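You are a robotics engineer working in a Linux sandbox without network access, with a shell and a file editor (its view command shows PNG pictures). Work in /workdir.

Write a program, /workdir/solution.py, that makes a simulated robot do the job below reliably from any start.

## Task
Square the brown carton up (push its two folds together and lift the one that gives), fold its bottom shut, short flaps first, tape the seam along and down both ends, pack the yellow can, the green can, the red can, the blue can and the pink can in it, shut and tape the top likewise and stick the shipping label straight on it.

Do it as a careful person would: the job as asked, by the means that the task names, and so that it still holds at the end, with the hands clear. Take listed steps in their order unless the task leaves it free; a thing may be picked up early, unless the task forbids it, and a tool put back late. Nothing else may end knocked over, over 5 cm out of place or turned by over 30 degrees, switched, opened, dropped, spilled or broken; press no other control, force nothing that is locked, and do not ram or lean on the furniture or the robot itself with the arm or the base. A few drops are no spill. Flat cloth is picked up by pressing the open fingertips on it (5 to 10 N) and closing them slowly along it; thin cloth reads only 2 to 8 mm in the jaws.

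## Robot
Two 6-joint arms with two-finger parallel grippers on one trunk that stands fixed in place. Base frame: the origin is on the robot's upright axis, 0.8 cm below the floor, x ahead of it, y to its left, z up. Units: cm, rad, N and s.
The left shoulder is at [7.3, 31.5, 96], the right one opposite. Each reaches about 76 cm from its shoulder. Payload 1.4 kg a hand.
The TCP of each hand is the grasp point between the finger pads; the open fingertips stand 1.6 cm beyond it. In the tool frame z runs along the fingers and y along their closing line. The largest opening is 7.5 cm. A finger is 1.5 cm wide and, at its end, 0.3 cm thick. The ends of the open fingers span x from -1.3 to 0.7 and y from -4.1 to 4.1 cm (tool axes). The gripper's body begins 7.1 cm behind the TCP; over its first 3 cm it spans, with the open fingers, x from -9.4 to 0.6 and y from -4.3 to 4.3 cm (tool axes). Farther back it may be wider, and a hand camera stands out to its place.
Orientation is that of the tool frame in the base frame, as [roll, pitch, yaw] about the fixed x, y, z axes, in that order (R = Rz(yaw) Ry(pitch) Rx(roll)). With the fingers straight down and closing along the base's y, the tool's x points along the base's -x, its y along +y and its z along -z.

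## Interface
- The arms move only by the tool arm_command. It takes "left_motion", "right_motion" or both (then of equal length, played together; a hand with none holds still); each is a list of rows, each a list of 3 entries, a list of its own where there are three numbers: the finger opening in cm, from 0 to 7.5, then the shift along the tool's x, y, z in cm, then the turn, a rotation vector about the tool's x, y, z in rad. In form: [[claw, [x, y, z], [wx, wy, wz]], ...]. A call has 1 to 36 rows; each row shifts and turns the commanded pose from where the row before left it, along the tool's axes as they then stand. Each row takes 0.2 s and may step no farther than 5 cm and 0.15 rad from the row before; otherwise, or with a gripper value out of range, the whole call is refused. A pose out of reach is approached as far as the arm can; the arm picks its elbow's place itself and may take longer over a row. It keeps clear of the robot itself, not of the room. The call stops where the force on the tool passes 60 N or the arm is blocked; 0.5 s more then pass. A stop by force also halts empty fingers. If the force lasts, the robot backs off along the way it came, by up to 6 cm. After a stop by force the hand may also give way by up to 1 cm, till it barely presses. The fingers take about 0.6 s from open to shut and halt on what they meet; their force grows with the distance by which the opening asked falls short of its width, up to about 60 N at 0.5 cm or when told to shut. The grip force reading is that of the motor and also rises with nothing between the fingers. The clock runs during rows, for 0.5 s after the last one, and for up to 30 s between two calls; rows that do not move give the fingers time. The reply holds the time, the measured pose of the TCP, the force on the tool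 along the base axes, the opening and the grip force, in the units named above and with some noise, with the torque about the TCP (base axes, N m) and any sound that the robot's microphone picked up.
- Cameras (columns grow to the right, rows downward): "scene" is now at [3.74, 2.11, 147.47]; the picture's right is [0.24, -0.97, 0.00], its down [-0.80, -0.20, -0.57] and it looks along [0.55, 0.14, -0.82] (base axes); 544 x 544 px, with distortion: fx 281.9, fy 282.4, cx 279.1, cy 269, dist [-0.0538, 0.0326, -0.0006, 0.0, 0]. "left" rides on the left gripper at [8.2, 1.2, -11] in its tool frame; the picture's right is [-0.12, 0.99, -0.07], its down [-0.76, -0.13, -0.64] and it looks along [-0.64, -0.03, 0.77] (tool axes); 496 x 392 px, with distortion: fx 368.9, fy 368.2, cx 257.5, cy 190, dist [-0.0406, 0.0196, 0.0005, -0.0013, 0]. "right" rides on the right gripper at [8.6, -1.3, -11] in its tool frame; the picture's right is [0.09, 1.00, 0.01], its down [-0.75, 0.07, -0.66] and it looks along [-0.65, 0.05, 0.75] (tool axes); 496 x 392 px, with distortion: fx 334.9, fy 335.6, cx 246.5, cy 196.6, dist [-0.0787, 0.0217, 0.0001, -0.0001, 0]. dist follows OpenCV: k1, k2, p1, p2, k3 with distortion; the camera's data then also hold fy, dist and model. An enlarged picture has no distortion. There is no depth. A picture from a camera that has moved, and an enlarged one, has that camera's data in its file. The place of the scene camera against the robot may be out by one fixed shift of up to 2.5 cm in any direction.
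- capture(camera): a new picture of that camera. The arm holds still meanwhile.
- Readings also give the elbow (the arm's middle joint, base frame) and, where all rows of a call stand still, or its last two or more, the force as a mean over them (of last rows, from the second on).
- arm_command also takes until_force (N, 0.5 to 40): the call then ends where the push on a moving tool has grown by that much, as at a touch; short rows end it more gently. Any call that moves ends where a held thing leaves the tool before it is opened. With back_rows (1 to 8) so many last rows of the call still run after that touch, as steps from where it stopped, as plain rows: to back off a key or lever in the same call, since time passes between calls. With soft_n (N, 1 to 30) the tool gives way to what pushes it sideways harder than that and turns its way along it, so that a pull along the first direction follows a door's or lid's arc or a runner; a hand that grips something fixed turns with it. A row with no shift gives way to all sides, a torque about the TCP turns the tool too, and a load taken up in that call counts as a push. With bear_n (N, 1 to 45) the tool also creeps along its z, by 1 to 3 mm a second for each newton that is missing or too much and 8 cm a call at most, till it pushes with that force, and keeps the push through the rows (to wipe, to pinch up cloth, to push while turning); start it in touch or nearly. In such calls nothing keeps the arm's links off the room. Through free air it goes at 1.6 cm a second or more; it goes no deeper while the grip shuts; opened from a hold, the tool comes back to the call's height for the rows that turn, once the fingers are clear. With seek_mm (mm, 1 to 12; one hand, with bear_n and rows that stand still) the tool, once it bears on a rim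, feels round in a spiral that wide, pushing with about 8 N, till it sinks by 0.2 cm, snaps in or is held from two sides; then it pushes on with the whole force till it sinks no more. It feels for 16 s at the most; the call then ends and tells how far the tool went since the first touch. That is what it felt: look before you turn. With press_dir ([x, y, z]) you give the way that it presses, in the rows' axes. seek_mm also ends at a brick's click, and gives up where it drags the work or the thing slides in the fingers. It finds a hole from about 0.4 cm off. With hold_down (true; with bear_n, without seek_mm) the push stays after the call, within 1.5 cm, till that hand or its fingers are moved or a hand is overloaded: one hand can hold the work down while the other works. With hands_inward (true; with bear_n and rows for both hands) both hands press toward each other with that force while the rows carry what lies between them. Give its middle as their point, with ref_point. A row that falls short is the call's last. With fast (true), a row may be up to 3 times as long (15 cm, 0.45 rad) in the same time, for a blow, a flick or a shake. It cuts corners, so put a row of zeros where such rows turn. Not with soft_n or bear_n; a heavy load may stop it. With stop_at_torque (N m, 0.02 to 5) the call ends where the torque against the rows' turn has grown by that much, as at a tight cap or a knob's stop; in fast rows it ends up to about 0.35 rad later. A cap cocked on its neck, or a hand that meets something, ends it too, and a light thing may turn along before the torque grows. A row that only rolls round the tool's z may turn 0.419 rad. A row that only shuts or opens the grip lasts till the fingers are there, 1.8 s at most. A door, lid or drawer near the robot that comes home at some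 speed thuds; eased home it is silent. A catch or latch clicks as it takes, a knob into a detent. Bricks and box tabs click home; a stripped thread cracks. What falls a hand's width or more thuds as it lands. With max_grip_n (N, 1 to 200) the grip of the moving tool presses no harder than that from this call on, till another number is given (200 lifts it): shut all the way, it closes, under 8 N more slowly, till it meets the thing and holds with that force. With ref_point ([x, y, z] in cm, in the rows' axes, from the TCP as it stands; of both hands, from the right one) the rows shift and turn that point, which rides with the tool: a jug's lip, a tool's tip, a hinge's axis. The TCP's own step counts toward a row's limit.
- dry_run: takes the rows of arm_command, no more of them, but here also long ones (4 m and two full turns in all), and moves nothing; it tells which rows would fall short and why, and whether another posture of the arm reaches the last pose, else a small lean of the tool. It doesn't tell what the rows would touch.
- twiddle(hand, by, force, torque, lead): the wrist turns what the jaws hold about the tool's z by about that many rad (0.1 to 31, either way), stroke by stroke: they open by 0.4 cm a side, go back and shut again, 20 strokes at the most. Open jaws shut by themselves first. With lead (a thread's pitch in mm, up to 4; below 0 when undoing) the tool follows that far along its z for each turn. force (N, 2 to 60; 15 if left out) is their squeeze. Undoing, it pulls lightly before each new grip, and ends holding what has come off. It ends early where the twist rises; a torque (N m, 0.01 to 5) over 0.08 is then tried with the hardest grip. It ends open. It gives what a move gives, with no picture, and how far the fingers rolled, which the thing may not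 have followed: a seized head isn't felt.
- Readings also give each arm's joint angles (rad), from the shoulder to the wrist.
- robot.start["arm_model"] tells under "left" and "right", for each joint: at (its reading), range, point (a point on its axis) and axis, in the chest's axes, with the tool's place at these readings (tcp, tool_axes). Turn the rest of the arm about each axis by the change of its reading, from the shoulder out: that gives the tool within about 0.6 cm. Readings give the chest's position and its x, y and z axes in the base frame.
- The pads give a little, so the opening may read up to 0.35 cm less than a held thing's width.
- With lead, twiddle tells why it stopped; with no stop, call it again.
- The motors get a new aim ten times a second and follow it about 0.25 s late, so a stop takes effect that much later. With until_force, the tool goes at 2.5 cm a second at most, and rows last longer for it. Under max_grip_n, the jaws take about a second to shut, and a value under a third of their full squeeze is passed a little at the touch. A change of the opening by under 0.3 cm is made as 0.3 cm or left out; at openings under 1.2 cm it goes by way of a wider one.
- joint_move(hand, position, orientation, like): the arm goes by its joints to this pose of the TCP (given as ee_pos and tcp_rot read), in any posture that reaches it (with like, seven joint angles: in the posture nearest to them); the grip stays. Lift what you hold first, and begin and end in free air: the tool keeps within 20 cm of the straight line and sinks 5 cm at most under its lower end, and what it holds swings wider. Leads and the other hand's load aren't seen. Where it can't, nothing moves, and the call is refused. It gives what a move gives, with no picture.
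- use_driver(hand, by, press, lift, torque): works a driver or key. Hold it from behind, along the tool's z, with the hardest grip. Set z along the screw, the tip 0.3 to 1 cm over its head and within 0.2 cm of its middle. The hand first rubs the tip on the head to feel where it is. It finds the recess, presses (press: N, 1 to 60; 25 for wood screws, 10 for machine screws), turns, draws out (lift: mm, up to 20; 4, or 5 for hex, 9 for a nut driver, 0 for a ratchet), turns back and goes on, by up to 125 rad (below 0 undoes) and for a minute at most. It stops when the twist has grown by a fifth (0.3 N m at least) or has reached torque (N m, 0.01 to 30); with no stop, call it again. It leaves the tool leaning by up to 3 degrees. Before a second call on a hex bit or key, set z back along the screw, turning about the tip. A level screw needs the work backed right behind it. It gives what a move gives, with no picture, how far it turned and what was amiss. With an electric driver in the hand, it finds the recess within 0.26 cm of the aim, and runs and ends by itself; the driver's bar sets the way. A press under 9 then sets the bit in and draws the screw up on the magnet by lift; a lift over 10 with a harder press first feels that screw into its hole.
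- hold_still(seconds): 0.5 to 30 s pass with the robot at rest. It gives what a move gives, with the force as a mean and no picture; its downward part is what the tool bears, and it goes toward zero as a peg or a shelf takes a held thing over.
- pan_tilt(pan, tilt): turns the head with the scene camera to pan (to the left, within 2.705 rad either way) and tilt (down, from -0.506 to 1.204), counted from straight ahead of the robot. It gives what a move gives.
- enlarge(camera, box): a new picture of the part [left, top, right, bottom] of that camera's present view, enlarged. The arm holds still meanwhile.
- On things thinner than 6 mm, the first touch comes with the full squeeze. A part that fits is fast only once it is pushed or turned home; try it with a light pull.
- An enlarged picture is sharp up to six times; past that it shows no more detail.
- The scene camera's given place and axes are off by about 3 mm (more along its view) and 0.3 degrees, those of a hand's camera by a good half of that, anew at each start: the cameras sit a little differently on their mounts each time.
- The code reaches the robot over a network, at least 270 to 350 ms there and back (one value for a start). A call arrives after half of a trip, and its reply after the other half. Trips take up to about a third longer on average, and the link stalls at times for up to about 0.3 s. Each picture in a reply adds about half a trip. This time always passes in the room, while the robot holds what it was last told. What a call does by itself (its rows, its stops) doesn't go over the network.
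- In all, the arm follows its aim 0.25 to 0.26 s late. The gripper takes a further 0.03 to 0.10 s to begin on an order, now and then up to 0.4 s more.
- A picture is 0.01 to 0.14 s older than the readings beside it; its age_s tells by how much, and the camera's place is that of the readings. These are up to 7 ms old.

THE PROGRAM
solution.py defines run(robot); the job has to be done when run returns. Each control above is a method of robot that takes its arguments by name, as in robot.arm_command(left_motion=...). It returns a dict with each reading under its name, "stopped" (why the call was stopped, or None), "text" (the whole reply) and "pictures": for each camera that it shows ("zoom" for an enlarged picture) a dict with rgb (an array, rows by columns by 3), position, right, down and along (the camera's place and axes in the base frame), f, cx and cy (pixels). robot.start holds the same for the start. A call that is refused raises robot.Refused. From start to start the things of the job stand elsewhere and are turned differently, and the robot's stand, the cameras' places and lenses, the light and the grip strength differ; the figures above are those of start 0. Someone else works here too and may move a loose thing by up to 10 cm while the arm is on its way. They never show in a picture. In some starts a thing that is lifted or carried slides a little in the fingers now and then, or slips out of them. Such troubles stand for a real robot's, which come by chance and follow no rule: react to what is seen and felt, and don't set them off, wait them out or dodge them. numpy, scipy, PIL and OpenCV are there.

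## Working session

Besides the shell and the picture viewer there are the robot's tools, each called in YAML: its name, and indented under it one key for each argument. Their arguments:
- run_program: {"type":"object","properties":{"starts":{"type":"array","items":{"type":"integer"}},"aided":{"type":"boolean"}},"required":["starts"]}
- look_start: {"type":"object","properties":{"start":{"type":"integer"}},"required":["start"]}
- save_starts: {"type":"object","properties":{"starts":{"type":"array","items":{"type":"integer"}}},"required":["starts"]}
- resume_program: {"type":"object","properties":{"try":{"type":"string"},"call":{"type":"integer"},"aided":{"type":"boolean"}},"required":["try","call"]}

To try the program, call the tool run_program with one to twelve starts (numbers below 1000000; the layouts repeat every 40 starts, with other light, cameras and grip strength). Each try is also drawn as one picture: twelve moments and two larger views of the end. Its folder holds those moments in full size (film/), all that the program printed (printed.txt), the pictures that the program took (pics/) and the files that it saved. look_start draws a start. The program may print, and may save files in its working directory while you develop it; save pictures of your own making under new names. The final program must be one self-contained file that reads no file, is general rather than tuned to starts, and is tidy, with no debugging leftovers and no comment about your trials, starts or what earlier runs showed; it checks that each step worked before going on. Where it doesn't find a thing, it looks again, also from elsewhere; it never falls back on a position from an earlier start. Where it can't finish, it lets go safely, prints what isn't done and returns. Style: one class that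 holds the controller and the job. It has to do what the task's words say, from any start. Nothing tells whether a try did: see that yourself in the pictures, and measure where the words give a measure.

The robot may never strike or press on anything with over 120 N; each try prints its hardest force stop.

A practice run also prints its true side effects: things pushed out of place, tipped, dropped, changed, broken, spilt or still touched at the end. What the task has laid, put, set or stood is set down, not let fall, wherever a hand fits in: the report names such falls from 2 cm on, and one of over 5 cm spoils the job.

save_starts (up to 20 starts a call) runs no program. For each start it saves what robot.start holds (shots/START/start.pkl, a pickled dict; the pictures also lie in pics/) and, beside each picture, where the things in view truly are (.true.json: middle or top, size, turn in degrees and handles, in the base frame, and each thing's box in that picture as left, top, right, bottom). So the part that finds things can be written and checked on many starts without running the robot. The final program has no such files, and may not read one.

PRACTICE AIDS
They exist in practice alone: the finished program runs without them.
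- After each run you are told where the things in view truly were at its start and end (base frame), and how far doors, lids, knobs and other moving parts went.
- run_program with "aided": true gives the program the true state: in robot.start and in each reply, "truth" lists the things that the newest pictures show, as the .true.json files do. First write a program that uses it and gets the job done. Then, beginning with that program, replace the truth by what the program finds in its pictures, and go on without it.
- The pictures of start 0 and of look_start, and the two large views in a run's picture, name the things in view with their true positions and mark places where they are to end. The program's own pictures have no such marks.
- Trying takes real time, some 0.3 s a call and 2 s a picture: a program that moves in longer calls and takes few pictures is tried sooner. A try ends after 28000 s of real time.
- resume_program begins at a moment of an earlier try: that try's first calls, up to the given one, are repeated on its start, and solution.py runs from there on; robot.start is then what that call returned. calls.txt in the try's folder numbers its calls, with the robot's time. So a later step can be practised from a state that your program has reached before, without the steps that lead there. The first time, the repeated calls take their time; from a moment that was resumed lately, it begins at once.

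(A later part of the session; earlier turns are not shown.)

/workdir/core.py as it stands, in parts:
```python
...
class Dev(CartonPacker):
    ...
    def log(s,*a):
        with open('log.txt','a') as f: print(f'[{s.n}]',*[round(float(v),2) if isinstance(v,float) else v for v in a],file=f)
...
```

run_program:
  starts: [41,43,44,45,46,48,49,50,53,60]
  aided: true

```text
start 41: the program ran to its end; ended at 377 s after 182 calls; force stops 0; side effects: order box left bottom is still touched; order box right bottom is still touched; picture: runs/084_start41/film.png
truly, at the start (base frame, cm): brown carton middle [36.1, 5.3, 74.5], turned -75.0 degrees; yellow can middle [44.6, 42.0, 78.8], turned 10.0 degrees; brown carton inside top [31.3, 4.0, 82.2], turned -75.0 degrees; green can middle [54.4, 36.8, 78.8], turned 45.0 degrees; red can middle [36.0, 34.3, 78.8], turned -176.0 degrees; blue can middle [57.5, 14.4, 78.8], turned 140.0 degrees; pink can middle [21.4, 27.6, 78.8], turned -117.0 degrees; shipping label middle [55.8, -27.5, 81.9], turned -105.0 degrees; brown carton back bottom flap middle [30.9, -11.6, 75.5], turned to 0.0 degrees (shut 90.0, open 0.0); brown carton front bottom flap middle [27.0, 2.9, 74.5], turned to 0.0 degrees (shut 90.0, open 0.0); brown carton left bottom flap middle [26.6, 5.9, 75.2], turned to 0.0 degrees (shut 90.0, open 0.0); brown carton back wall middle [39.9, -9.2, 75.5], turned to 178.0 degrees (shut 90.0, open 0.0); brown carton left wall middle [35.3, 8.2, 75.2], turned to 2.0 degrees (shut 90.0, open 0.0); brown carton back top flap middle [49.0, -6.8, 75.5], turned to 0.0 degrees (shut 90.0, open 0.0); brown carton left top flap middle [44.0, 10.5, 75.2], turned to 0.0 degrees (shut 90.0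, open 0.0); brown carton front top flap middle [45.1, 7.7, 74.5], turned to 0.0 degrees (shut 90.0, open 0.0)
truly, at the end (base frame, cm): brown carton middle [26.7, -0.4, 95.9], turned -102.0 degrees; yellow can middle [43.4, 47.2, 78.8], turned -39.0 degrees; brown carton inside top [34.8, -1.9, 100.0], turned -102.0 degrees; green can middle [33.4, 43.3, 78.8], turned -26.0 degrees; red can middle [33.2, 53.7, 78.8], turned -166.0 degrees; blue can middle [25.3, 41.1, 78.8], turned 120.0 degrees; pink can middle [21.4, 27.6, 78.8], turned -117.0 degrees; shipping label middle [55.8, -27.5, 81.9], turned -105.0 degrees; brown carton left bottom flap middle [37.6, 9.2, 103.3], turned to 1.6 degrees (shut 90.0, open 0.0); brown carton right bottom flap middle [33.1, -11.7, 104.7], turned to -3.1 degrees (shut 90.0, open 0.0); brown carton right wall middle [32.1, -11.9, 95.7], turned to 94.7 degrees (shut 90.0, open 0.0); brown carton left wall middle [36.5, 9.0, 94.3], turned to 94.8 degrees (shut 90.0, open 0.0); brown carton front bottom flap middle [27.9, 0.0, 105.2], turned to 0.2 degrees (shut 90.0, open 0.0); brown carton back bottom flap middle [42.8, -2.0, 103.5], turned to 3.5 degrees (shut 90.0, open 0.0); brown carton right top flap middle [31.0, -12.2, 86.8], turned to 0.1 degrees (shut 90.0, open 0.0); brown carton back wall middle [41.9, -2.5, 94.2], turned to 85.3 degrees (shut 90.0, open 0.0)
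truly, parts that move: brown carton back bottom flap turns from 90 (shut) to 0 (open) degrees: 0 at the start, -13.3 to 19.4 on the way, 3.5 at the end; brown carton front bottom flap turns from 90 (shut) to 0 (open) degrees: 0 at the start, 0 to 0.2 on the way, 0.2 at the end; brown carton left bottom flap turns from 90 (shut) to 0 (open) degrees: 0 at the start, -7.1 to 2.2 on the way, 1.6 at the end; brown carton back wall turns from 90 (shut) to 0 (open) degrees: 178 at the start, 45 to 178 on the way, 85.3 at the end; brown carton left wall turns from 90 (shut) to 0 (open) degrees: 2 at the start, 2 to 135 on the way, 94.8 at the end; brown carton back top flap turns from 90 (shut) to 0 (open) degrees: 0 at the start, 0 to 0.6 on the way, 0.6 at the end; brown carton left top flap turns from 90 (shut) to 0 (open) degrees: 0 at the start, -0.8 to 0.6 on the way, -0.8 at the end; brown carton front top flap turns from 90 (shut) to 0 (open) degrees: 0 at the start, 0 to 0 on the way, 0 at the end

start 43: the program ran to its end; ended at 302 s after 155 calls; force stops 0; side effects: order box left bottom is still touched; order box right bottom is still touched; picture: runs/084_start43/film.png
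truly, at the start (base frame, cm): brown carton middle [39.9, 15.5, 74.3], turned -94.0 degrees; yellow can middle [30.1, 47.1, 78.6], turned 27.0 degrees; brown carton inside top [34.9, 15.8, 82.0], turned -94.0 degrees; green can middle [57.2, 35.0, 78.6], turned -155.0 degrees; red can middle [44.7, 58.0, 78.6], turned 126.0 degrees; blue can middle [54.5, 47.5, 78.6], turned -72.0 degrees; pink can middle [40.9, 37.7, 78.6], turned -18.0 degrees; shipping label middle [64.4, -17.0, 81.6], turned -91.0 degrees; red tape gun middle [46.1, -28.9, 77.0], turned -121.0 degrees; brown carton right wall middle [38.7, -2.5, 74.6], turned to 2.0 degrees (shut 90.0, open 0.0); brown carton right top flap middle [47.7, -3.1, 74.6], turned to -0.0 degrees (shut 90.0, open 0.0); label feeder middle [67.0, -17.0, 77.9], turned -91.0 degrees; brown carton back wall middle [38.9, 0.5, 75.2], turned to 178.0 degrees (shut 90.0, open 0.0); brown carton back top flap middle [48.3, -0.1, 75.2], turned to 0.0 degrees (shut 90.0, open 0.0); brown carton back bottom flap middle [29.6, 1.1, 75.2], turned to 0.0 degrees (shut 90.0, open 0.0); brown carton left bottom flap middle [31.1, 19.1, 74.9], turned to 0.0 degrees (shut 90.0, open 0.0)
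truly, at the end (base frame, cm): brown carton middle [25.6, -0.4, 95.6], turned -98.0 degrees; yellow can middle [30.1, 47.1, 78.6], turned 27.0 degrees; brown carton inside top [33.7, -1.3, 99.6], turned -98.0 degrees; green can middle [41.4, 47.3, 78.6], turned 175.0 degrees; red can middle [44.7, 58.0, 78.6], turned 126.0 degrees; blue can middle [54.5, 47.5, 78.6], turned -72.0 degrees; pink can middle [40.9, 37.7, 78.6], turned -18.0 degrees; shipping label middle [64.4, -17.0, 81.6], turned -91.0 degrees; brown carton left bottom flap middle [35.8, 10.0, 103.0], turned to 0.9 degrees (shut 90.0, open 0.0); brown carton right bottom flap middle [32.8, -11.2, 104.2], turned to -3.0 degrees (shut 90.0, open 0.0); brown carton right wall middle [31.7, -11.4, 95.2], turned to 95.2 degrees (shut 90.0, open 0.0); brown carton left wall middle [34.6, 9.7, 94.0], turned to 95.2 degrees (shut 90.0, open 0.0); brown carton front bottom flap middle [26.8, 0.0, 104.9], turned to 0.2 degrees (shut 90.0, open 0.0); brown carton back bottom flap middle [41.8, -0.8, 103.0], turned to 3.5 degrees (shut 90.0, open 0.0); brown carton right top flap middle [30.5, -11.8, 86.3], turned to -0.3 degrees (shut 90.0, open 0.0); brown carton back wall middle [40.8, -1.2, 93.7], turned to 84.8 degrees (shut 90.0, open 0.0)
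truly, parts that move: brown carton right wall turns from 90 (shut) to 0 (open) degrees: 2 at the start, 2 to 135 on the way, 95.2 at the end; brown carton right top flap turns from 90 (shut) to 0 (open) degrees: -0 at the start, -0.3 to 1.3 on the way, -0.3 at the end; brown carton back wall turns from 90 (shut) to 0 (open) degrees: 178 at the start, 45 to 178 on the way, 84.8 at the end; brown carton back top flap turns from 90 (shut) to 0 (open) degrees: 0 at the start, 0 to 2.3 on the way, 1 at the end; brown carton back bottom flap turns from 90 (shut) to 0 (open) degrees: 0 at the start, -12.1 to 19.4 on the way, 3.5 at the end; brown carton left bottom flap turns from 90 (shut) to 0 (open) degrees: 0 at the start, -8.7 to 2.2 on the way, 0.9 at the end; brown carton left top flap turns from 90 (shut) to 0 (open) degrees: 0 at the start, -1.1 to 0 on the way, -1.1 at the end; brown carton front top flap turns from 90 (shut) to 0 (open) degrees: 0 at the start, 0 to 0 on the way, 0 at the end

start 44: the program ran to its end; ended at 237 s after 128 calls; force stops 0; side effects: none; picture: runs/084_start44/film.png
truly, at the start (base frame, cm): brown carton middle [44.4, 3.4, 73.3], turned -74.0 degrees; yellow can middle [65.2, 25.2, 77.4], turned 109.0 degrees; brown carton inside top [39.7, 2.0, 81.0], turned -74.0 degrees; green can middle [46.4, 25.7, 77.4], turned -167.0 degrees; red can middle [43.1, 51.0, 77.4], turned -74.0 degrees; blue can middle [43.5, 36.7, 77.4], turned 105.0 degrees; pink can middle [65.1, 2.0, 77.4], turned -148.0 degrees; shipping label middle [59.0, -32.7, 80.7], turned -112.0 degrees; red tape gun middle [36.8, -39.0, 76.1], turned -72.0 degrees; brown carton left bottom flap middle [35.0, 3.7, 74.0], turned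 to 0.0 degrees (shut 90.0, open 0.0); brown carton right bottom flap middle [40.9, -16.4, 73.6], turned to -0.0 degrees (shut 90.0, open 0.0); brown carton left wall middle [43.6, 6.3, 74.0], turned to 2.0 degrees (shut 90.0, open 0.0); brown carton back bottom flap middle [39.6, -13.6, 74.2], turned to 0.0 degrees (shut 90.0, open 0.0); brown carton front bottom flap middle [35.4, 0.7, 73.3], turned to 0.0 degrees (shut 90.0, open 0.0); label feeder middle [61.4, -33.7, 76.9], turned -112.0 degrees; brown carton left top flap middle [52.2, 8.8, 74.0], turned to 0.0 degrees (shut 90.0, open 0.0)
truly, at the end (base frame, cm): brown carton middle [43.1, 2.2, 73.3], turned -81.0 degrees; yellow can middle [65.2, 25.2, 77.4], turned 109.0 degrees; brown carton inside top [38.2, 1.4, 81.0], turned -81.0 degrees; green can middle [33.6, 33.9, 77.4], turned -166.0 degrees; red can middle [43.1, 51.0, 77.4], turned -74.0 degrees; blue can middle [43.5, 36.7, 77.4], turned 105.0 degrees; pink can middle [49.4, 44.8, 77.4], turned -48.0 degrees; shipping label middle [59.0, -32.7, 80.7], turned -112.0 degrees; brown carton left wall middle [42.6, 5.2, 74.0], turned to 2.0 degrees (shut 90.0, open 0.0); brown carton left bottom flap middle [33.7, 3.8, 74.0], turned to 0.0 degrees (shut 90.0, open 0.0); brown carton front bottom flap middle [33.8, 0.8, 73.3], turned to 0.1 degrees (shut 90.0, open 0.0); brown carton left top flap middle [51.5, 6.5, 74.0], turned to 0.0 degrees (shut 90.0, open 0.0); brown carton back wall middle [45.3, -12.6, 74.2], turned to 178.0 degrees (shut 90.0, open 0.0); brown carton front top flap middle [52.4, 3.6, 73.3], turned to -0.0 degrees (shut 90.0, open 0.0); brown carton back bottom flap middle [36.1, -14.1, 74.2], turned to 0.5 degrees (shut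 90.0, open 0.0); brown carton back top flap middle [54.6, -11.2, 74.2], turned to 0.0 degrees (shut 90.0, open 0.0)
truly, parts that move: brown carton left bottom flap turns from 90 (shut) to 0 (open) degrees: 0 at the start, 0 to 0 on the way, 0 at the end; brown carton right bottom flap turns from 90 (shut) to 0 (open) degrees: -0 at the start, -0 to -0 on the way, -0 at the end; brown carton left wall turns from 90 (shut) to 0 (open) degrees: 2 at the start, 2 to 2 on the way, 2 at the end; brown carton back bottom flap turns from 90 (shut) to 0 (open) degrees: 0 at the start, 0 to 0.5 on the way, 0.5 at the end; brown carton front bottom flap turns from 90 (shut) to 0 (open) degrees: 0 at the start, 0 to 0.1 on the way, 0.1 at the end; brown carton left top flap turns from 90 (shut) to 0 (open) degrees: 0 at the start, 0 to 0 on the way, 0 at the end; brown carton back wall turns from 90 (shut) to 0 (open) degrees: 178 at the start, 178 to 178 on the way, 178 at the end; brown carton front top flap turns from 90 (shut) to 0 (open) degrees: 0 at the start, 0 to 0 on the way, -0 at the end

start 45: the program ran to its end; ended at 254 s after 134 calls; force stops 0; side effects: none; picture: runs/084_start45/film.png
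truly, at the start (base frame, cm): brown carton middle [37.8, 4.3, 73.3], turned -36.0 degrees; yellow can middle [59.3, 34.1, 77.7], turned -52.0 degrees; brown carton inside top [34.9, 0.3, 81.0], turned -36.0 degrees; green can middle [55.3, 25.5, 77.7], turned 121.0 degrees; red can middle [58.0, 10.5, 77.7], turned 145.0 degrees; blue can middle [32.6, 46.6, 77.7], turned -113.0 degrees; pink can middle [41.3, 21.9, 77.7], turned -26.0 degrees; shipping label middle [50.1, -35.6, 80.6], turned -124.0 degrees; brown carton left bottom flap middle [30.1, -1.1, 73.9], turned to 0.0 degrees (shut 90.0, open 0.0); brown carton front bottom flap middle [32.3, -3.2, 73.3], turned to 0.0 degrees (shut 90.0, open 0.0); brown carton left wall middle [35.4, 6.1, 73.9], turned to 2.0 degrees (shut 90.0, open 0.0); brown carton left top flap middle [40.7, 13.4, 73.9], turned to 0.0 degrees (shut 90.0, open 0.0); brown carton back bottom flap middle [44.4, -12.1, 74.2], turned to 0.0 degrees (shut 90.0, open 0.0); brown carton front top flap middle [43.4, 11.9, 73.3], turned to 0.0 degrees (shut 90.0, open 0.0); brown carton back wall middle [49.9, -4.5, 74.2], turned to 178.0 degrees (shut 90.0, open 0.0); brown carton back top flap middle [55.5, 3.0, 74.2], turned to 0.0 degrees (shut 90.0, open 0.0)
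truly, at the end (base frame, cm): brown carton middle [40.6, 1.6, 73.3], turned -87.0 degrees; yellow can middle [59.3, 34.1, 77.7], turned -52.0 degrees; brown carton inside top [35.6, 1.3, 81.0], turned -87.0 degrees; green can middle [47.8, 38.0, 77.7], turned 31.0 degrees; red can middle [27.5, 31.6, 77.7], turned 95.0 degrees; blue can middle [32.6, 46.6, 77.7], turned -113.0 degrees; pink can middle [37.6, 33.8, 77.7], turned -46.0 degrees; shipping label middle [50.1, -35.6, 80.6], turned -124.0 degrees; brown carton left wall middle [40.4, 4.6, 73.9], turned to 2.0 degrees (shut 90.0, open 0.0); brown carton left bottom flap middle [31.5, 4.2, 73.9], turned to 0.0 degrees (shut 90.0, open 0.0); brown carton front bottom flap middle [31.2, 1.1, 73.3], turned to 0.0 degrees (shut 90.0, open 0.0); brown carton left top flap middle [49.4, 5.0, 73.9], turned to 0.0 degrees (shut 90.0, open 0.0); brown carton back wall middle [41.3, -13.4, 74.2], turned to 178.0 degrees (shut 90.0, open 0.0); brown carton front top flap middle [50.0, 2.0, 73.3], turned to 0.0 degrees (shut 90.0, open 0.0); brown carton back bottom flap middle [31.9, -13.8, 74.2], turned to 0.0 degrees (shut 90.0, open 0.0); brown carton back top flap middle [50.7, -13.0, 74.2], turned to 0.0 degrees (shut 90.0, open 0.0)
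truly, parts that move: brown carton left bottom flap turns from 90 (shut) to 0 (open) degrees: 0 at the start, 0 to 0 on the way, 0 at the end; brown carton front bottom flap turns from 90 (shut) to 0 (open) degrees: 0 at the start, 0 to 0 on the way, 0 at the end; brown carton left wall turns from 90 (shut) to 0 (open) degrees: 2 at the start, 2 to 2 on the way, 2 at the end; brown carton left top flap turns from 90 (shut) to 0 (open) degrees: 0 at the start, 0 to 0 on the way, 0 at the end; brown carton back bottom flap turns from 90 (shut) to 0 (open) degrees: 0 at the start, 0 to 0 on the way, 0 at the end; brown carton front top flap turns from 90 (shut) to 0 (open) degrees: 0 at the start, 0 to 0 on the way, 0 at the end; brown carton back wall turns from 90 (shut) to 0 (open) degrees: 178 at the start, 178 to 178 on the way, 178 at the end; brown carton back top flap turns from 90 (shut) to 0 (open) degrees: 0 at the start, 0 to 0 on the way, 0 at the end

start 46: the program ran to its end; ended at 792 s after 373 calls; force stops 0; side effects: order box right top is still touched; order stout is still touched; order box left top is still touched; picture: runs/084_start46/film.png
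truly, at the start (base frame, cm): brown carton middle [41.2, 3.6, 74.5], turned -91.0 degrees; yellow can middle [44.5, 34.1, 79.1], turned -139.0 degrees; brown carton inside top [36.2, 3.7, 82.2], turned -91.0 degrees; green can middle [62.3, 2.8, 79.1], turned 131.0 degrees; red can middle [65.9, 26.8, 79.1], turned -118.0 degrees; blue can middle [65.2, 15.8, 79.1], turned -171.0 degrees; pink can middle [29.1, 25.1, 79.1], turned -180.0 degrees; shipping label middle [57.9, -34.4, 81.9], turned -82.0 degrees; red tape gun middle [34.1, -36.6, 77.2], turned -83.0 degrees; brown carton left bottom flap middle [32.3, 6.8, 75.2], turned to 0.0 degrees (shut 90.0, open 0.0); brown carton left wall middle [41.3, 6.6, 75.2], turned to 2.0 degrees (shut 90.0, open 0.0); brown carton front bottom flap middle [31.8, 3.8, 74.5], turned to 0.0 degrees (shut 90.0, open 0.0); brown carton left top flap middle [50.3, 6.4, 75.2], turned to 0.0 degrees (shut 90.0, open 0.0); brown carton right bottom flap middle [31.8, -14.2, 74.8], turned to -0.0 degrees (shut 90.0, open 0.0); brown carton front top flap middle [50.6, 3.4, 74.5], turned to 0.0 degrees (shut 90.0, open 0.0); brown carton right wall middle [40.8, -14.4, 74.8], turned to 2.0 degrees (shut 90.0, open 0.0)
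truly, at the end (base frame, cm): brown carton middle [39.1, -2.2, 81.8], turned -180.0 degrees; yellow can middle [45.3, 2.4, 80.6], turned 125.0 degrees; green can middle [38.4, 2.0, 81.1], turned -157.0 degrees; red can middle [31.7, 2.0, 82.3], turned 64.0 degrees; blue can middle [42.6, 9.7, 80.6], turned 61.0 degrees; pink can middle [36.0, 10.1, 81.4], turned -140.0 degrees; shipping label middle [57.9, -34.4, 81.9], turned -82.0 degrees; brown carton right top flap middle [26.9, 5.7, 91.3], turned to -36.5 degrees (shut 90.0, open 0.0); brown carton left top flap middle [50.3, 6.0, 89.2], turned to 2.3 degrees (shut 90.0, open 0.0); brown carton right wall middle [28.1, 5.5, 82.8], turned to 87.4 degrees (shut 90.0, open 0.0); brown carton left wall middle [49.4, 5.6, 80.3], turned to 87.4 degrees (shut 90.0, open 0.0); brown carton back top flap middle [39.5, 13.5, 90.6], turned to 1.4 degrees (shut 90.0, open 0.0); brown carton back wall middle [38.4, 13.2, 81.2], turned to 92.6 degrees (shut 90.0, open 0.0); brown carton left bottom flap middle [45.0, 5.1, 75.6], turned to 89.7 degrees (shut 90.0, open 0.0); brown carton front top flap middle [40.3, -1.4, 91.1], turned to 5.3 degrees (shut 90.0, open 0.0); brown carton back bottom flap middle [37.7, 9.1, 75.9], turned to 90.0 degrees (shut 90.0, open 0.0)
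truly, parts that move: brown carton left bottom flap turns from 90 (shut) to 0 (open) degrees: 0 at the start, -0.2 to 153.2 on the way, 89.7 at the end; brown carton left wall turns from 90 (shut) to 0 (open) degrees: 2 at the start, 2 to 135 on the way, 87.4 at the end; brown carton front bottom flap turns from 90 (shut) to 0 (open) degrees: 0 at the start, -0.7 to 90.3 on the way, 90.1 at the end; brown carton left top flap turns from 90 (shut) to 0 (open) degrees: 0 at the start, -2.7 to 2.3 on the way, 2.3 at the end; brown carton right bottom flap turns from 90 (shut) to 0 (open) degrees: -0 at the start, -5.6 to 159.2 on the way, 89.7 at the end; brown carton front top flap turns from 90 (shut) to 0 (open) degrees: 0 at the start, -2.6 to 21.5 on the way, 5.3 at the end; brown carton right wall turns from 90 (shut) to 0 (open) degrees: 2 at the start, 2 to 135 on the way, 87.4 at the end; brown carton back bottom flap turns from 90 (shut) to 0 (open) degrees: 0 at the start, -10.8 to 90.3 on the way, 90 at the end

start 48: the program ran to its end; ended at 350 s after 175 calls; force stops 0; side effects: order box left bottom is still touched; order box right bottom is still touched; picture: runs/084_start48/film.png
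truly, at the start (base frame, cm): brown carton middle [39.5, 9.0, 75.0], turned -89.0 degrees; yellow can middle [56.9, 37.2, 79.2], turned 178.0 degrees; brown carton inside top [34.6, 9.0, 82.6], turned -89.0 degrees; green can middle [24.0, 31.6, 79.2], turned 72.0 degrees; red can middle [33.2, 29.1, 79.2], turned 147.0 degrees; blue can middle [55.2, 23.3, 79.2], turned 28.0 degrees; pink can middle [34.8, 39.0, 79.2], turned 38.0 degrees; brown carton back bottom flap middle [30.4, -6.1, 75.9], turned to 0.0 degrees (shut 90.0, open 0.0); brown carton front bottom flap middle [30.1, 8.9, 75.0], turned to 0.0 degrees (shut 90.0, open 0.0); brown carton left bottom flap middle [30.5, 11.9, 75.6], turned to 0.0 degrees (shut 90.0, open 0.0); brown carton back wall middle [39.8, -6.0, 75.9], turned to 178.0 degrees (shut 90.0, open 0.0); brown carton left wall middle [39.5, 12.0, 75.6], turned to 2.0 degrees (shut 90.0, open 0.0); brown carton back top flap middle [49.2, -5.8, 75.9], turned to 0.0 degrees (shut 90.0, open 0.0); brown carton front top flap middle [48.9, 9.2, 75.0], turned to 0.0 degrees (shut 90.0, open 0.0); brown carton left top flap middle [48.5, 12.2, 75.6], turned to 0.0 degrees (shut 90.0, open 0.0); red tape gun middle [34.5, -33.8, 77.7], turned -88.0 degrees
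truly, at the end (base frame, cm): brown carton middle [24.3, -0.8, 94.9], turned -90.0 degrees; yellow can middle [47.5, 43.4, 79.2], turned 131.0 degrees; brown carton inside top [32.9, -0.7, 98.2], turned -90.0 degrees; green can middle [24.0, 31.6, 79.2], turned 72.0 degrees; red can middle [27.5, 47.3, 79.2], turned 157.0 degrees; blue can middle [37.5, 49.3, 79.2], turned -12.0 degrees; pink can middle [34.8, 39.0, 79.2], turned 38.0 degrees; shipping label middle [52.3, -36.3, 82.3], turned -89.0 degrees; brown carton right bottom flap middle [33.8, -11.5, 102.2], turned to -0.6 degrees (shut 90.0, open 0.0); brown carton left bottom flap middle [33.7, 9.9, 102.0], turned to 0.5 degrees (shut 90.0, open 0.0); brown carton right wall middle [32.0, -11.5, 93.4], turned to 89.3 degrees (shut 90.0, open 0.0); brown carton left wall middle [31.8, 9.8, 93.2], turned to 89.3 degrees (shut 90.0, open 0.0); brown carton front bottom flap middle [26.3, -0.7, 104.1], turned to 0.1 degrees (shut 90.0, open 0.0); brown carton back bottom flap middle [41.1, -0.8, 100.9], turned to 3.3 degrees (shut 90.0, open 0.0); brown carton back wall middle [39.4, -0.9, 91.7], turned to 90.7 degrees (shut 90.0, open 0.0); brown carton right top flap middle [30.1, -11.6, 84.6], turned to 0.8 degrees (shut 90.0, open 0.0)
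truly, parts that move: brown carton back bottom flap turns from 90 (shut) to 0 (open) degrees: 0 at the start, -13.2 to 18.3 on the way, 3.3 at the end; brown carton front bottom flap turns from 90 (shut) to 0 (open) degrees: 0 at the start, 0 to 0.1 on the way, 0.1 at the end; brown carton left bottom flap turns from 90 (shut) to 0 (open) degrees: 0 at the start, -8.6 to 0.7 on the way, 0.5 at the end; brown carton back wall turns from 90 (shut) to 0 (open) degrees: 178 at the start, 45 to 178 on the way, 90.7 at the end; brown carton left wall turns from 90 (shut) to 0 (open) degrees: 2 at the start, 2 to 135 on the way, 89.3 at the end; brown carton back top flap turns from 90 (shut) to 0 (open) degrees: 0 at the start, 0 to 0.1 on the way, 0.1 at the end; brown carton front top flap turns from 90 (shut) to 0 (open) degrees: 0 at the start, 0 to 0 on the way, 0 at the end; brown carton left top flap turns from 90 (shut) to 0 (open) degrees: 0 at the start, -0.7 to 0 on the way, -0.7 at the end

start 49: the program ran to its end; ended at 267 s after 142 calls; force stops 0; side effects: none; picture: runs/084_start49/film.png
truly, at the start (base frame, cm): brown carton middle [40.6, 2.2, 73.5], turned -66.0 degrees; yellow can middle [50.9, 34.1, 77.8], turned -13.0 degrees; brown carton inside top [36.1, 0.2, 81.2], turned -66.0 degrees; green can middle [60.2, 37.1, 77.8], turned 149.0 degrees; red can middle [46.6, 18.8, 77.8], turned 171.0 degrees; blue can middle [63.8, 11.6, 77.8], turned -129.0 degrees; pink can middle [43.0, 37.8, 77.8], turned 167.0 degrees; shipping label middle [54.3, -33.4, 80.8], turned -92.0 degrees; red tape gun middle [38.8, -35.9, 76.2], turned -70.0 degrees; brown carton right bottom flap middle [39.6, -17.9, 73.8], turned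 to -0.0 degrees (shut 90.0, open 0.0); label feeder middle [56.9, -33.5, 77.1], turned -92.0 degrees; brown carton back bottom flap middle [38.0, -15.3, 74.4], turned to 0.0 degrees (shut 90.0, open 0.0); brown carton back wall middle [46.6, -11.5, 74.4], turned to 178.0 degrees (shut 90.0, open 0.0)
truly, at the end (base frame, cm): brown carton middle [42.0, 4.4, 73.5], turned -85.0 degrees; brown carton inside top [37.1, 3.9, 81.2], turned -85.0 degrees; green can middle [60.2, 37.1, 77.8], turned 149.0 degrees; red can middle [42.1, 52.2, 77.8], turned 161.0 degrees; blue can middle [62.0, 22.4, 77.8], turned -159.0 degrees; pink can middle [38.2, 40.4, 77.8], turned 128.0 degrees; shipping label middle [54.3, -33.4, 80.8], turned -92.0 degrees; brown carton left wall middle [41.7, 7.4, 74.2], turned to 2.0 degrees (shut 90.0, open 0.0); brown carton left bottom flap middle [32.8, 6.5, 74.2], turned to 0.0 degrees (shut 90.0, open 0.0); brown carton front bottom flap middle [32.7, 3.5, 73.5], turned to 0.0 degrees (shut 90.0, open 0.0); brown carton left top flap middle [50.7, 8.2, 74.2], turned to 0.0 degrees (shut 90.0, open 0.0); brown carton back wall middle [43.5, -10.6, 74.4], turned to 178.0 degrees (shut 90.0, open 0.0); brown carton front top flap middle [51.4, 5.3, 73.5], turned to 0.0 degrees (shut 90.0, open 0.0); brown carton back bottom flap middle [34.1, -11.5, 74.4], turned to 0.5 degrees (shut 90.0, open 0.0); brown carton back top flap middle [52.8, -9.7, 74.4], turned to 0.0 degrees (shut 90.0, open 0.0); label feeder middle [56.9, -33.5, 77.1], turned -92.0 degrees
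truly, parts that move: brown carton right bottom flap turns from 90 (shut) to 0 (open) degrees: -0 at the start, -0 to -0 on the way, -0 at the end; brown carton back bottom flap turns from 90 (shut) to 0 (open) degrees: 0 at the start, 0 to 0.5 on the way, 0.5 at the end; brown carton back wall turns from 90 (shut) to 0 (open) degrees: 178 at the start, 178 to 178 on the way, 178 at the end; brown carton left top flap turns from 90 (shut) to 0 (open) degrees: 0 at the start, 0 to 0 on the way, 0 at the end; brown carton front top flap turns from 90 (shut) to 0 (open) degrees: 0 at the start, 0 to 0 on the way, 0 at the end; brown carton left wall turns from 90 (shut) to 0 (open) degrees: 2 at the start, 2 to 2 on the way, 2 at the end; brown carton back top flap turns from 90 (shut) to 0 (open) degrees: 0 at the start, 0 to 0 on the way, 0 at the end; brown carton left bottom flap turns from 90 (shut) to 0 (open) degrees: 0 at the start, 0 to 0 on the way, 0 at the end

start 50: the program ran to its end; ended at 240 s after 127 calls; force stops 0; side effects: none; picture: runs/084_start50/film.png
truly, at the start (base frame, cm): yellow can middle [48.3, 29.4, 78.7], turned -94.0 degrees; brown carton inside top [30.5, 7.7, 82.4], turned -106.0 degrees; green can middle [35.8, 22.8, 78.7], turned -119.0 degrees; red can middle [61.5, 20.9, 78.7], turned 72.0 degrees; blue can middle [52.0, 38.3, 78.7], turned 172.0 degrees; pink can middle [39.4, 46.6, 78.7], turned 101.0 degrees; brown carton back bottom flap middle [22.0, -5.5, 75.6], turned to 0.0 degrees (shut 90.0, open 0.0); brown carton back wall middle [31.0, -8.1, 75.6], turned to 178.0 degrees (shut 90.0, open 0.0); brown carton front bottom flap middle [26.3, 8.9, 74.7], turned to 0.0 degrees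 (shut 90.0, open 0.0); brown carton left bottom flap middle [27.5, 11.7, 75.4], turned to 0.0 degrees (shut 90.0, open 0.0); brown carton left wall middle [36.1, 9.1, 75.4], turned to 2.0 degrees (shut 90.0, open 0.0); brown carton back top flap middle [40.0, -10.8, 75.6], turned to 0.0 degrees (shut 90.0, open 0.0); brown carton front top flap middle [44.3, 3.6, 74.7], turned to 0.0 degrees (shut 90.0, open 0.0); brown carton left top flap middle [44.7, 6.6, 75.4], turned to 0.0 degrees (shut 90.0, open 0.0); red tape gun middle [28.9, -35.2, 77.4], turned -87.0 degrees
truly, at the end (base frame, cm): brown carton middle [41.9, 2.0, 74.7], turned -78.0 degrees; yellow can middle [32.2, 34.4, 78.7], turned 176.0 degrees; brown carton inside top [37.0, 1.0, 82.4], turned -78.0 degrees; green can middle [30.1, 44.1, 78.7], turned -98.0 degrees; red can middle [61.5, 20.9, 78.7], turned 72.0 degrees; blue can middle [52.0, 38.3, 78.7], turned 172.0 degrees; pink can middle [39.4, 46.6, 78.7], turned 101.0 degrees; shipping label middle [45.6, -38.4, 82.0], turned -56.0 degrees; brown carton left wall middle [41.2, 5.0, 75.4], turned to 2.0 degrees (shut 90.0, open 0.0); brown carton left top flap middle [50.0, 6.8, 75.4], turned to 0.1 degrees (shut 90.0, open 0.0); brown carton left bottom flap middle [32.4, 3.1, 75.4], turned to 0.1 degrees (shut 90.0, open 0.0); brown carton front top flap middle [51.0, 4.0, 74.7], turned to 0.0 degrees (shut 90.0, open 0.0); brown carton front bottom flap middle [32.7, 0.0, 74.7], turned to 0.0 degrees (shut 90.0, open 0.0); brown carton back wall middle [45.0, -12.6, 75.6], turned to 178.0 degrees (shut 90.0, open 0.0); brown carton back top flap middle [54.2, -10.7, 75.6], turned to 0.0 degrees (shut 90.0, open 0.0); brown carton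 back bottom flap middle [35.8, -14.6, 75.6], turned to 0.0 degrees (shut 90.0, open 0.0)
truly, parts that move: brown carton back bottom flap turns from 90 (shut) to 0 (open) degrees: 0 at the start, 0 to 0 on the way, 0 at the end; brown carton back wall turns from 90 (shut) to 0 (open) degrees: 178 at the start, 178 to 178 on the way, 178 at the end; brown carton front bottom flap turns from 90 (shut) to 0 (open) degrees: 0 at the start, 0 to 0 on the way, 0 at the end; brown carton left bottom flap turns from 90 (shut) to 0 (open) degrees: 0 at the start, 0 to 0.1 on the way, 0.1 at the end; brown carton left wall turns from 90 (shut) to 0 (open) degrees: 2 at the start, 2 to 2 on the way, 2 at the end; brown carton back top flap turns from 90 (shut) to 0 (open) degrees: 0 at the start, 0 to 0 on the way, 0 at the end; brown carton front top flap turns from 90 (shut) to 0 (open) degrees: 0 at the start, 0 to 0 on the way, 0 at the end; brown carton left top flap turns from 90 (shut) to 0 (open) degrees: 0 at the start, 0 to 0.1 on the way, 0.1 at the end

start 53: the program ran to its end; ended at 216 s after 109 calls; force stops 0; side effects: none; picture: runs/084_start53/film.png
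truly, at the start (base frame, cm): brown carton middle [40.1, 21.6, 74.2], turned -94.0 degrees; yellow can middle [42.9, 51.7, 78.2], turned -157.0 degrees; brown carton inside top [35.2, 22.0, 81.9], turned -94.0 degrees; green can middle [41.1, 39.0, 78.2], turned 53.0 degrees; red can middle [35.0, 47.5, 78.2], turned -71.0 degrees; blue can middle [50.2, 53.8, 78.2], turned -177.0 degrees; pink can middle [53.8, 45.3, 78.2], turned 121.0 degrees; shipping label middle [65.9, -20.9, 81.5], turned -66.0 degrees; red tape gun middle [51.1, -30.4, 76.9], turned -101.0 degrees; label feeder middle [68.3, -19.8, 77.8], turned -66.0 degrees; brown carton back wall middle [39.0, 6.7, 75.1], turned to 178.0 degrees (shut 90.0, open 0.0); brown carton back top flap middle [48.4, 6.0, 75.1], turned to 0.0 degrees (shut 90.0, open 0.0); brown carton left bottom flap middle [31.4, 25.3, 74.8], turned to 0.0 degrees (shut 90.0, open 0.0); brown carton back bottom flap middle [29.7, 7.4, 75.1], turned to 0.0 degrees (shut 90.0, open 0.0); brown carton front bottom flap middle [30.8, 22.3, 74.2], turned to 0.0 degrees (shut 90.0, open 0.0); brown carton left wall middle [40.3, 24.6, 74.8], turned to 2.0 degrees (shut 90.0, open 0.0)
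truly, at the end (base frame, cm): brown carton middle [40.1, 19.2, 74.2], turned -94.0 degrees; yellow can middle [42.9, 51.7, 78.2], turned -157.0 degrees; brown carton inside top [35.2, 19.5, 81.9], turned -94.0 degrees; green can middle [41.3, 39.2, 78.2], turned 52.0 degrees; red can middle [35.0, 47.5, 78.2], turned -71.0 degrees; blue can middle [50.2, 53.8, 78.2], turned -177.0 degrees; pink can middle [53.8, 45.3, 78.2], turned 121.0 degrees; shipping label middle [65.9, -20.9, 81.5], turned -66.0 degrees; brown carton left wall middle [40.3, 22.2, 74.8], turned to 2.0 degrees (shut 90.0, open 0.0); brown carton back wall middle [39.1, 4.2, 75.1], turned to 178.0 degrees (shut 90.0, open 0.0); brown carton left bottom flap middle [31.4, 22.8, 74.8], turned to 0.0 degrees (shut 90.0, open 0.0); brown carton back bottom flap middle [29.8, 4.8, 75.1], turned to 0.0 degrees (shut 90.0, open 0.0); brown carton left top flap middle [49.3, 21.6, 74.8], turned to 0.0 degrees (shut 90.0, open 0.0); brown carton front bottom flap middle [30.8, 19.8, 74.2], turned to 0.1 degrees (shut 90.0, open 0.0); brown carton back top flap middle [48.5, 3.6, 75.1], turned to 0.0 degrees (shut 90.0, open 0.0); brown carton front top flap middle [49.5, 18.5, 74.2], turned to 0.0 degrees (shut 90.0, open 0.0)
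truly, parts that move: brown carton back wall turns from 90 (shut) to 0 (open) degrees: 178 at the start, 178 to 178 on the way, 178 at the end; brown carton back top flap turns from 90 (shut) to 0 (open) degrees: 0 at the start, 0 to 0 on the way, 0 at the end; brown carton left bottom flap turns from 90 (shut) to 0 (open) degrees: 0 at the start, 0 to 0 on the way, 0 at the end; brown carton back bottom flap turns from 90 (shut) to 0 (open) degrees: 0 at the start, 0 to 0 on the way, 0 at the end; brown carton front bottom flap turns from 90 (shut) to 0 (open) degrees: 0 at the start, 0 to 0.1 on the way, 0.1 at the end; brown carton left wall turns from 90 (shut) to 0 (open) degrees: 2 at the start, 2 to 2 on the way, 2 at the end; brown carton left top flap turns from 90 (shut) to 0 (open) degrees: 0 at the start, 0 to 0 on the way, 0 at the end; brown carton front top flap turns from 90 (shut) to 0 (open) degrees: 0 at the start, 0 to 0 on the way, 0 at the end

start 60: the program ran to its end; ended at 338 s after 171 calls; force stops 0; side effects: order box left bottom is still touched; order box right bottom is still touched; picture: runs/084_start60/film.png
truly, at the start (base frame, cm): brown carton middle [40.3, 7.0, 73.6], turned -60.0 degrees; yellow can middle [39.2, 29.4, 77.6], turned -142.0 degrees; brown carton inside top [36.1, 4.5, 81.3], turned -60.0 degrees; green can middle [46.0, 33.7, 77.6], turned -54.0 degrees; red can middle [45.3, 47.6, 77.6], turned 66.0 degrees; blue can middle [53.3, 30.0, 77.6], turned 95.0 degrees; pink can middle [70.2, 34.2, 77.6], turned -11.0 degrees; shipping label middle [52.2, -25.0, 81.0], turned -68.0 degrees; red tape gun middle [38.0, -34.6, 76.3], turned -88.0 degrees; label feeder middle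 [54.6, -24.0, 77.2], turned -68.0 degrees; brown carton right bottom flap middle [41.7, -13.1, 73.9], turned to -0.0 degrees (shut 90.0, open 0.0); brown carton back bottom flap middle [39.8, -10.7, 74.5], turned to 0.0 degrees (shut 90.0, open 0.0); brown carton back wall middle [47.9, -6.0, 74.5], turned to 178.0 degrees (shut 90.0, open 0.0)
truly, at the end (base frame, cm): brown carton middle [24.7, 1.0, 93.8], turned -90.0 degrees; yellow can middle [62.1, 22.3, 77.6], turned -83.0 degrees; brown carton inside top [33.3, 1.0, 96.9], turned -90.0 degrees; green can middle [33.9, 47.7, 77.6], turned -84.0 degrees; red can middle [45.3, 47.6, 77.6], turned 66.0 degrees; blue can middle [39.5, 57.9, 77.6], turned 56.0 degrees; pink can middle [70.2, 34.2, 77.6], turned -11.0 degrees; shipping label middle [52.2, -25.0, 81.0], turned -68.0 degrees; brown carton right bottom flap middle [34.2, -9.7, 100.9], turned to -0.4 degrees (shut 90.0, open 0.0); brown carton left bottom flap middle [34.2, 11.7, 100.8], turned to 0.2 degrees (shut 90.0, open 0.0); brown carton right wall middle [32.2, -9.7, 92.1], turned to 90.1 degrees (shut 90.0, open 0.0); brown carton left wall middle [32.2, 11.7, 92.0], turned to 90.1 degrees (shut 90.0, open 0.0); brown carton front bottom flap middle [26.8, 1.0, 102.9], turned to 0.0 degrees (shut 90.0, open 0.0); brown carton back bottom flap middle [41.6, 1.1, 99.5], turned to 3.2 degrees (shut 90.0, open 0.0); brown carton back wall middle [39.7, 1.0, 90.4], turned to 89.9 degrees (shut 90.0, open 0.0); brown carton right top flap middle [30.2, -9.6, 83.4], turned to 0.9 degrees (shut 90.0, open 0.0)
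truly, parts that move: brown carton right bottom flap turns from 90 (shut) to 0 (open) degrees: -0 at the start, -8.9 to 1.9 on the way, -0.4 at the end; brown carton back bottom flap turns from 90 (shut) to 0 (open) degrees: 0 at the start, -12 to 20 on the way, 3.2 at the end; brown carton back wall turns from 90 (shut) to 0 (open) degrees: 178 at the start, 45 to 178 on the way, 89.9 at the end; brown carton left wall turns from 90 (shut) to 0 (open) degrees: 2 at the start, 2 to 135 on the way, 90.1 at the end; brown carton left top flap turns from 90 (shut) to 0 (open) degrees: 0 at the start, -1.1 to 0.7 on the way, -1.1 at the end; brown carton left bottom flap turns from 90 (shut) to 0 (open) degrees: 0 at the start, -8.6 to 0.3 on the way, 0.2 at the end; brown carton front top flap turns from 90 (shut) to 0 (open) degrees: 0 at the start, 0 to 0 on the way, 0 at the end; brown carton front bottom flap turns from 90 (shut) to 0 (open) degrees: 0 at the start, 0 to 0 on the way, 0 at the end
```

```bash
cd /workdir && cat > tools/sum.sh <<'E'
#!/bin/bash
# summary of the latest batch (or of runs matching $1)
cd /workdir/runs; p=${1:-$(ls -t | head -1 | cut -c1-3)}
for d in ${p}_*; do echo "$d: $(grep CHECKPOINT $d/log.txt | tail -2 | head -1 | sed 's/CHECKPOINT //') || $(grep -h 'FAILED\|STOP\|heard: [^rs]' $d/log.txt | sed 's/FAILED.*|//; s/RuntimeError: //' | cut -c1-${W:-130} | head -${N:-3} | tr '\n' ';')"; done; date
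E
chmod +x tools/sum.sh; tools/sum.sh
```

```text
084_start41: [166] squaring the carton up t 335.4 || [182]  the short flaps do not stay down;
084_start43: [139] squaring the carton up t 260.8 || [155]  the short flaps do not stay down;
084_start44: [86] finding the things t 143.9 || [128]  the fold does not give;
084_start45: [87] finding the things t 150.2 || [134]  the fold does not give;
084_start46: [357] turned t 749.5 || [373]  a short flap sprang up;
084_start48: [159] squaring the carton up t 308.1 || [175]  the short flaps do not stay down;
084_start49: [86] finding the things t 145.9 || [142]  the fold does not give;
084_start50: [87] finding the things t 149.2 || [127]  the fold does not give;
084_start53: [86] finding the things t 159.0 || [109]  the fold does not give;
084_start60: [155] squaring the carton up t 297.2 || [171]  the short flaps do not stay down;
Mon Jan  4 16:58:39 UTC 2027
```

```bash
cd /workdir; ls runs | tail -15; wc -l src/*.py; cat runs/084_start53/log.txt | grep -v TRUE | cut -c1-220 | tail -60
```

```text
079_start18
080_start18
081_start18
082_start18
083_start18
084_start41
084_start43
084_start44
084_start45
084_start46
084_start48
084_start49
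084_start50
084_start53
084_start60
  191 src/00_head.py
  224 src/10_motion.py
  173 src/20_calib.py
   16 src/30_eyes.py
  121 src/40_cans.py
  148 src/50_square.py
  201 src/55_fold.py
  122 src/60_tape.py
   60 src/70_label.py
   56 src/90_run.py
   18 src/constants.py
   45 src/dev.py
   58 src/helpers.py
    3 src/init.py
 1436 total
[75] tips [0.04, 0.06, 0.13, 0.03, 0.14, 0.01, 0.04, 0.05, 0.05, 0.03, 0.02, 0.1, 0.07, 0.12] views [0.3, 0.3, 0.3, 0.2, 0.3, 0.3, 0.2, 0.2, 0.2, 0.4, 0.4, 0.3, 0.4, 0.3] scatter 0.03 joints [[-0.5, 0.6, -0.3, 0.9, -1.6,
[78] CHECKPOINT measuring the arms t 159.0
[79]    carton [40.12 21.66 74.  ] -94 2.0 [0. 0. 0. 0.]
[79] bench [41.  0. 74.] 12.6
[86] CHECKPOINT finding the things t 159.0
[86] place [40.  4. 74.] -105.0 {}
[89]    carton [40.12 21.66 74.  ] -94 2.0 [0. 0. 0. 0.]
[95]    carton [40.12 18.56 74.  ] -94 2.0 [0. 0. 0. 0.]
[98]    carton [40.12 18.56 74.  ] -94 2.0 [0. 0. 0. 0.]
[99] level {'left': np.float64(5.147664492721617), 'right': np.float64(0.015579152380865935)}
[102] lifted | l [39.2 22.4 82.3] lag [-1.7 -6.7  3.1] F [ 1.  4. -3.] w 0.0 | r [38.5 -0.8 82.1] lag [0.1 5.1 3.5] F [ 2. -1. -4.] w 0.0
[103]    carton [40.12 19.16 74.  ] -94 2.0 [0. 0. 0. 0.]
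[105] lifted | l [39.  22.2 82.6] lag [-1.8 -7.5  3.4] F [ 1.  2. -6.] w 0.0 | r [38.2  0.8 82.8] lag [-0.2  6.   4.2] F [ 3.  0. -6.] w 0.0
[106]    carton [40.12 19.16 74.  ] -94 2.0 [0. 0. 0. 0.]
[108] lifted | l [38.8 20.9 83.5] lag [-2.1 -8.9  4.3] F [ 1.  3. -8.] w 0.0 | r [37.9  1.9 83.7] lag [-0.5  7.1  5. ] F [ 3. -0. -9.] w 0.0
[109]    carton [40.12 19.16 74.  ] -94 2.0 [0. 0. 0. 0.]
[109] FAILED f(); s.save(k) | self.open_carton() | raise RuntimeError('the fold does not give') | RuntimeError: the fold does not give
[109] CHECKPOINT end t 214.9
```

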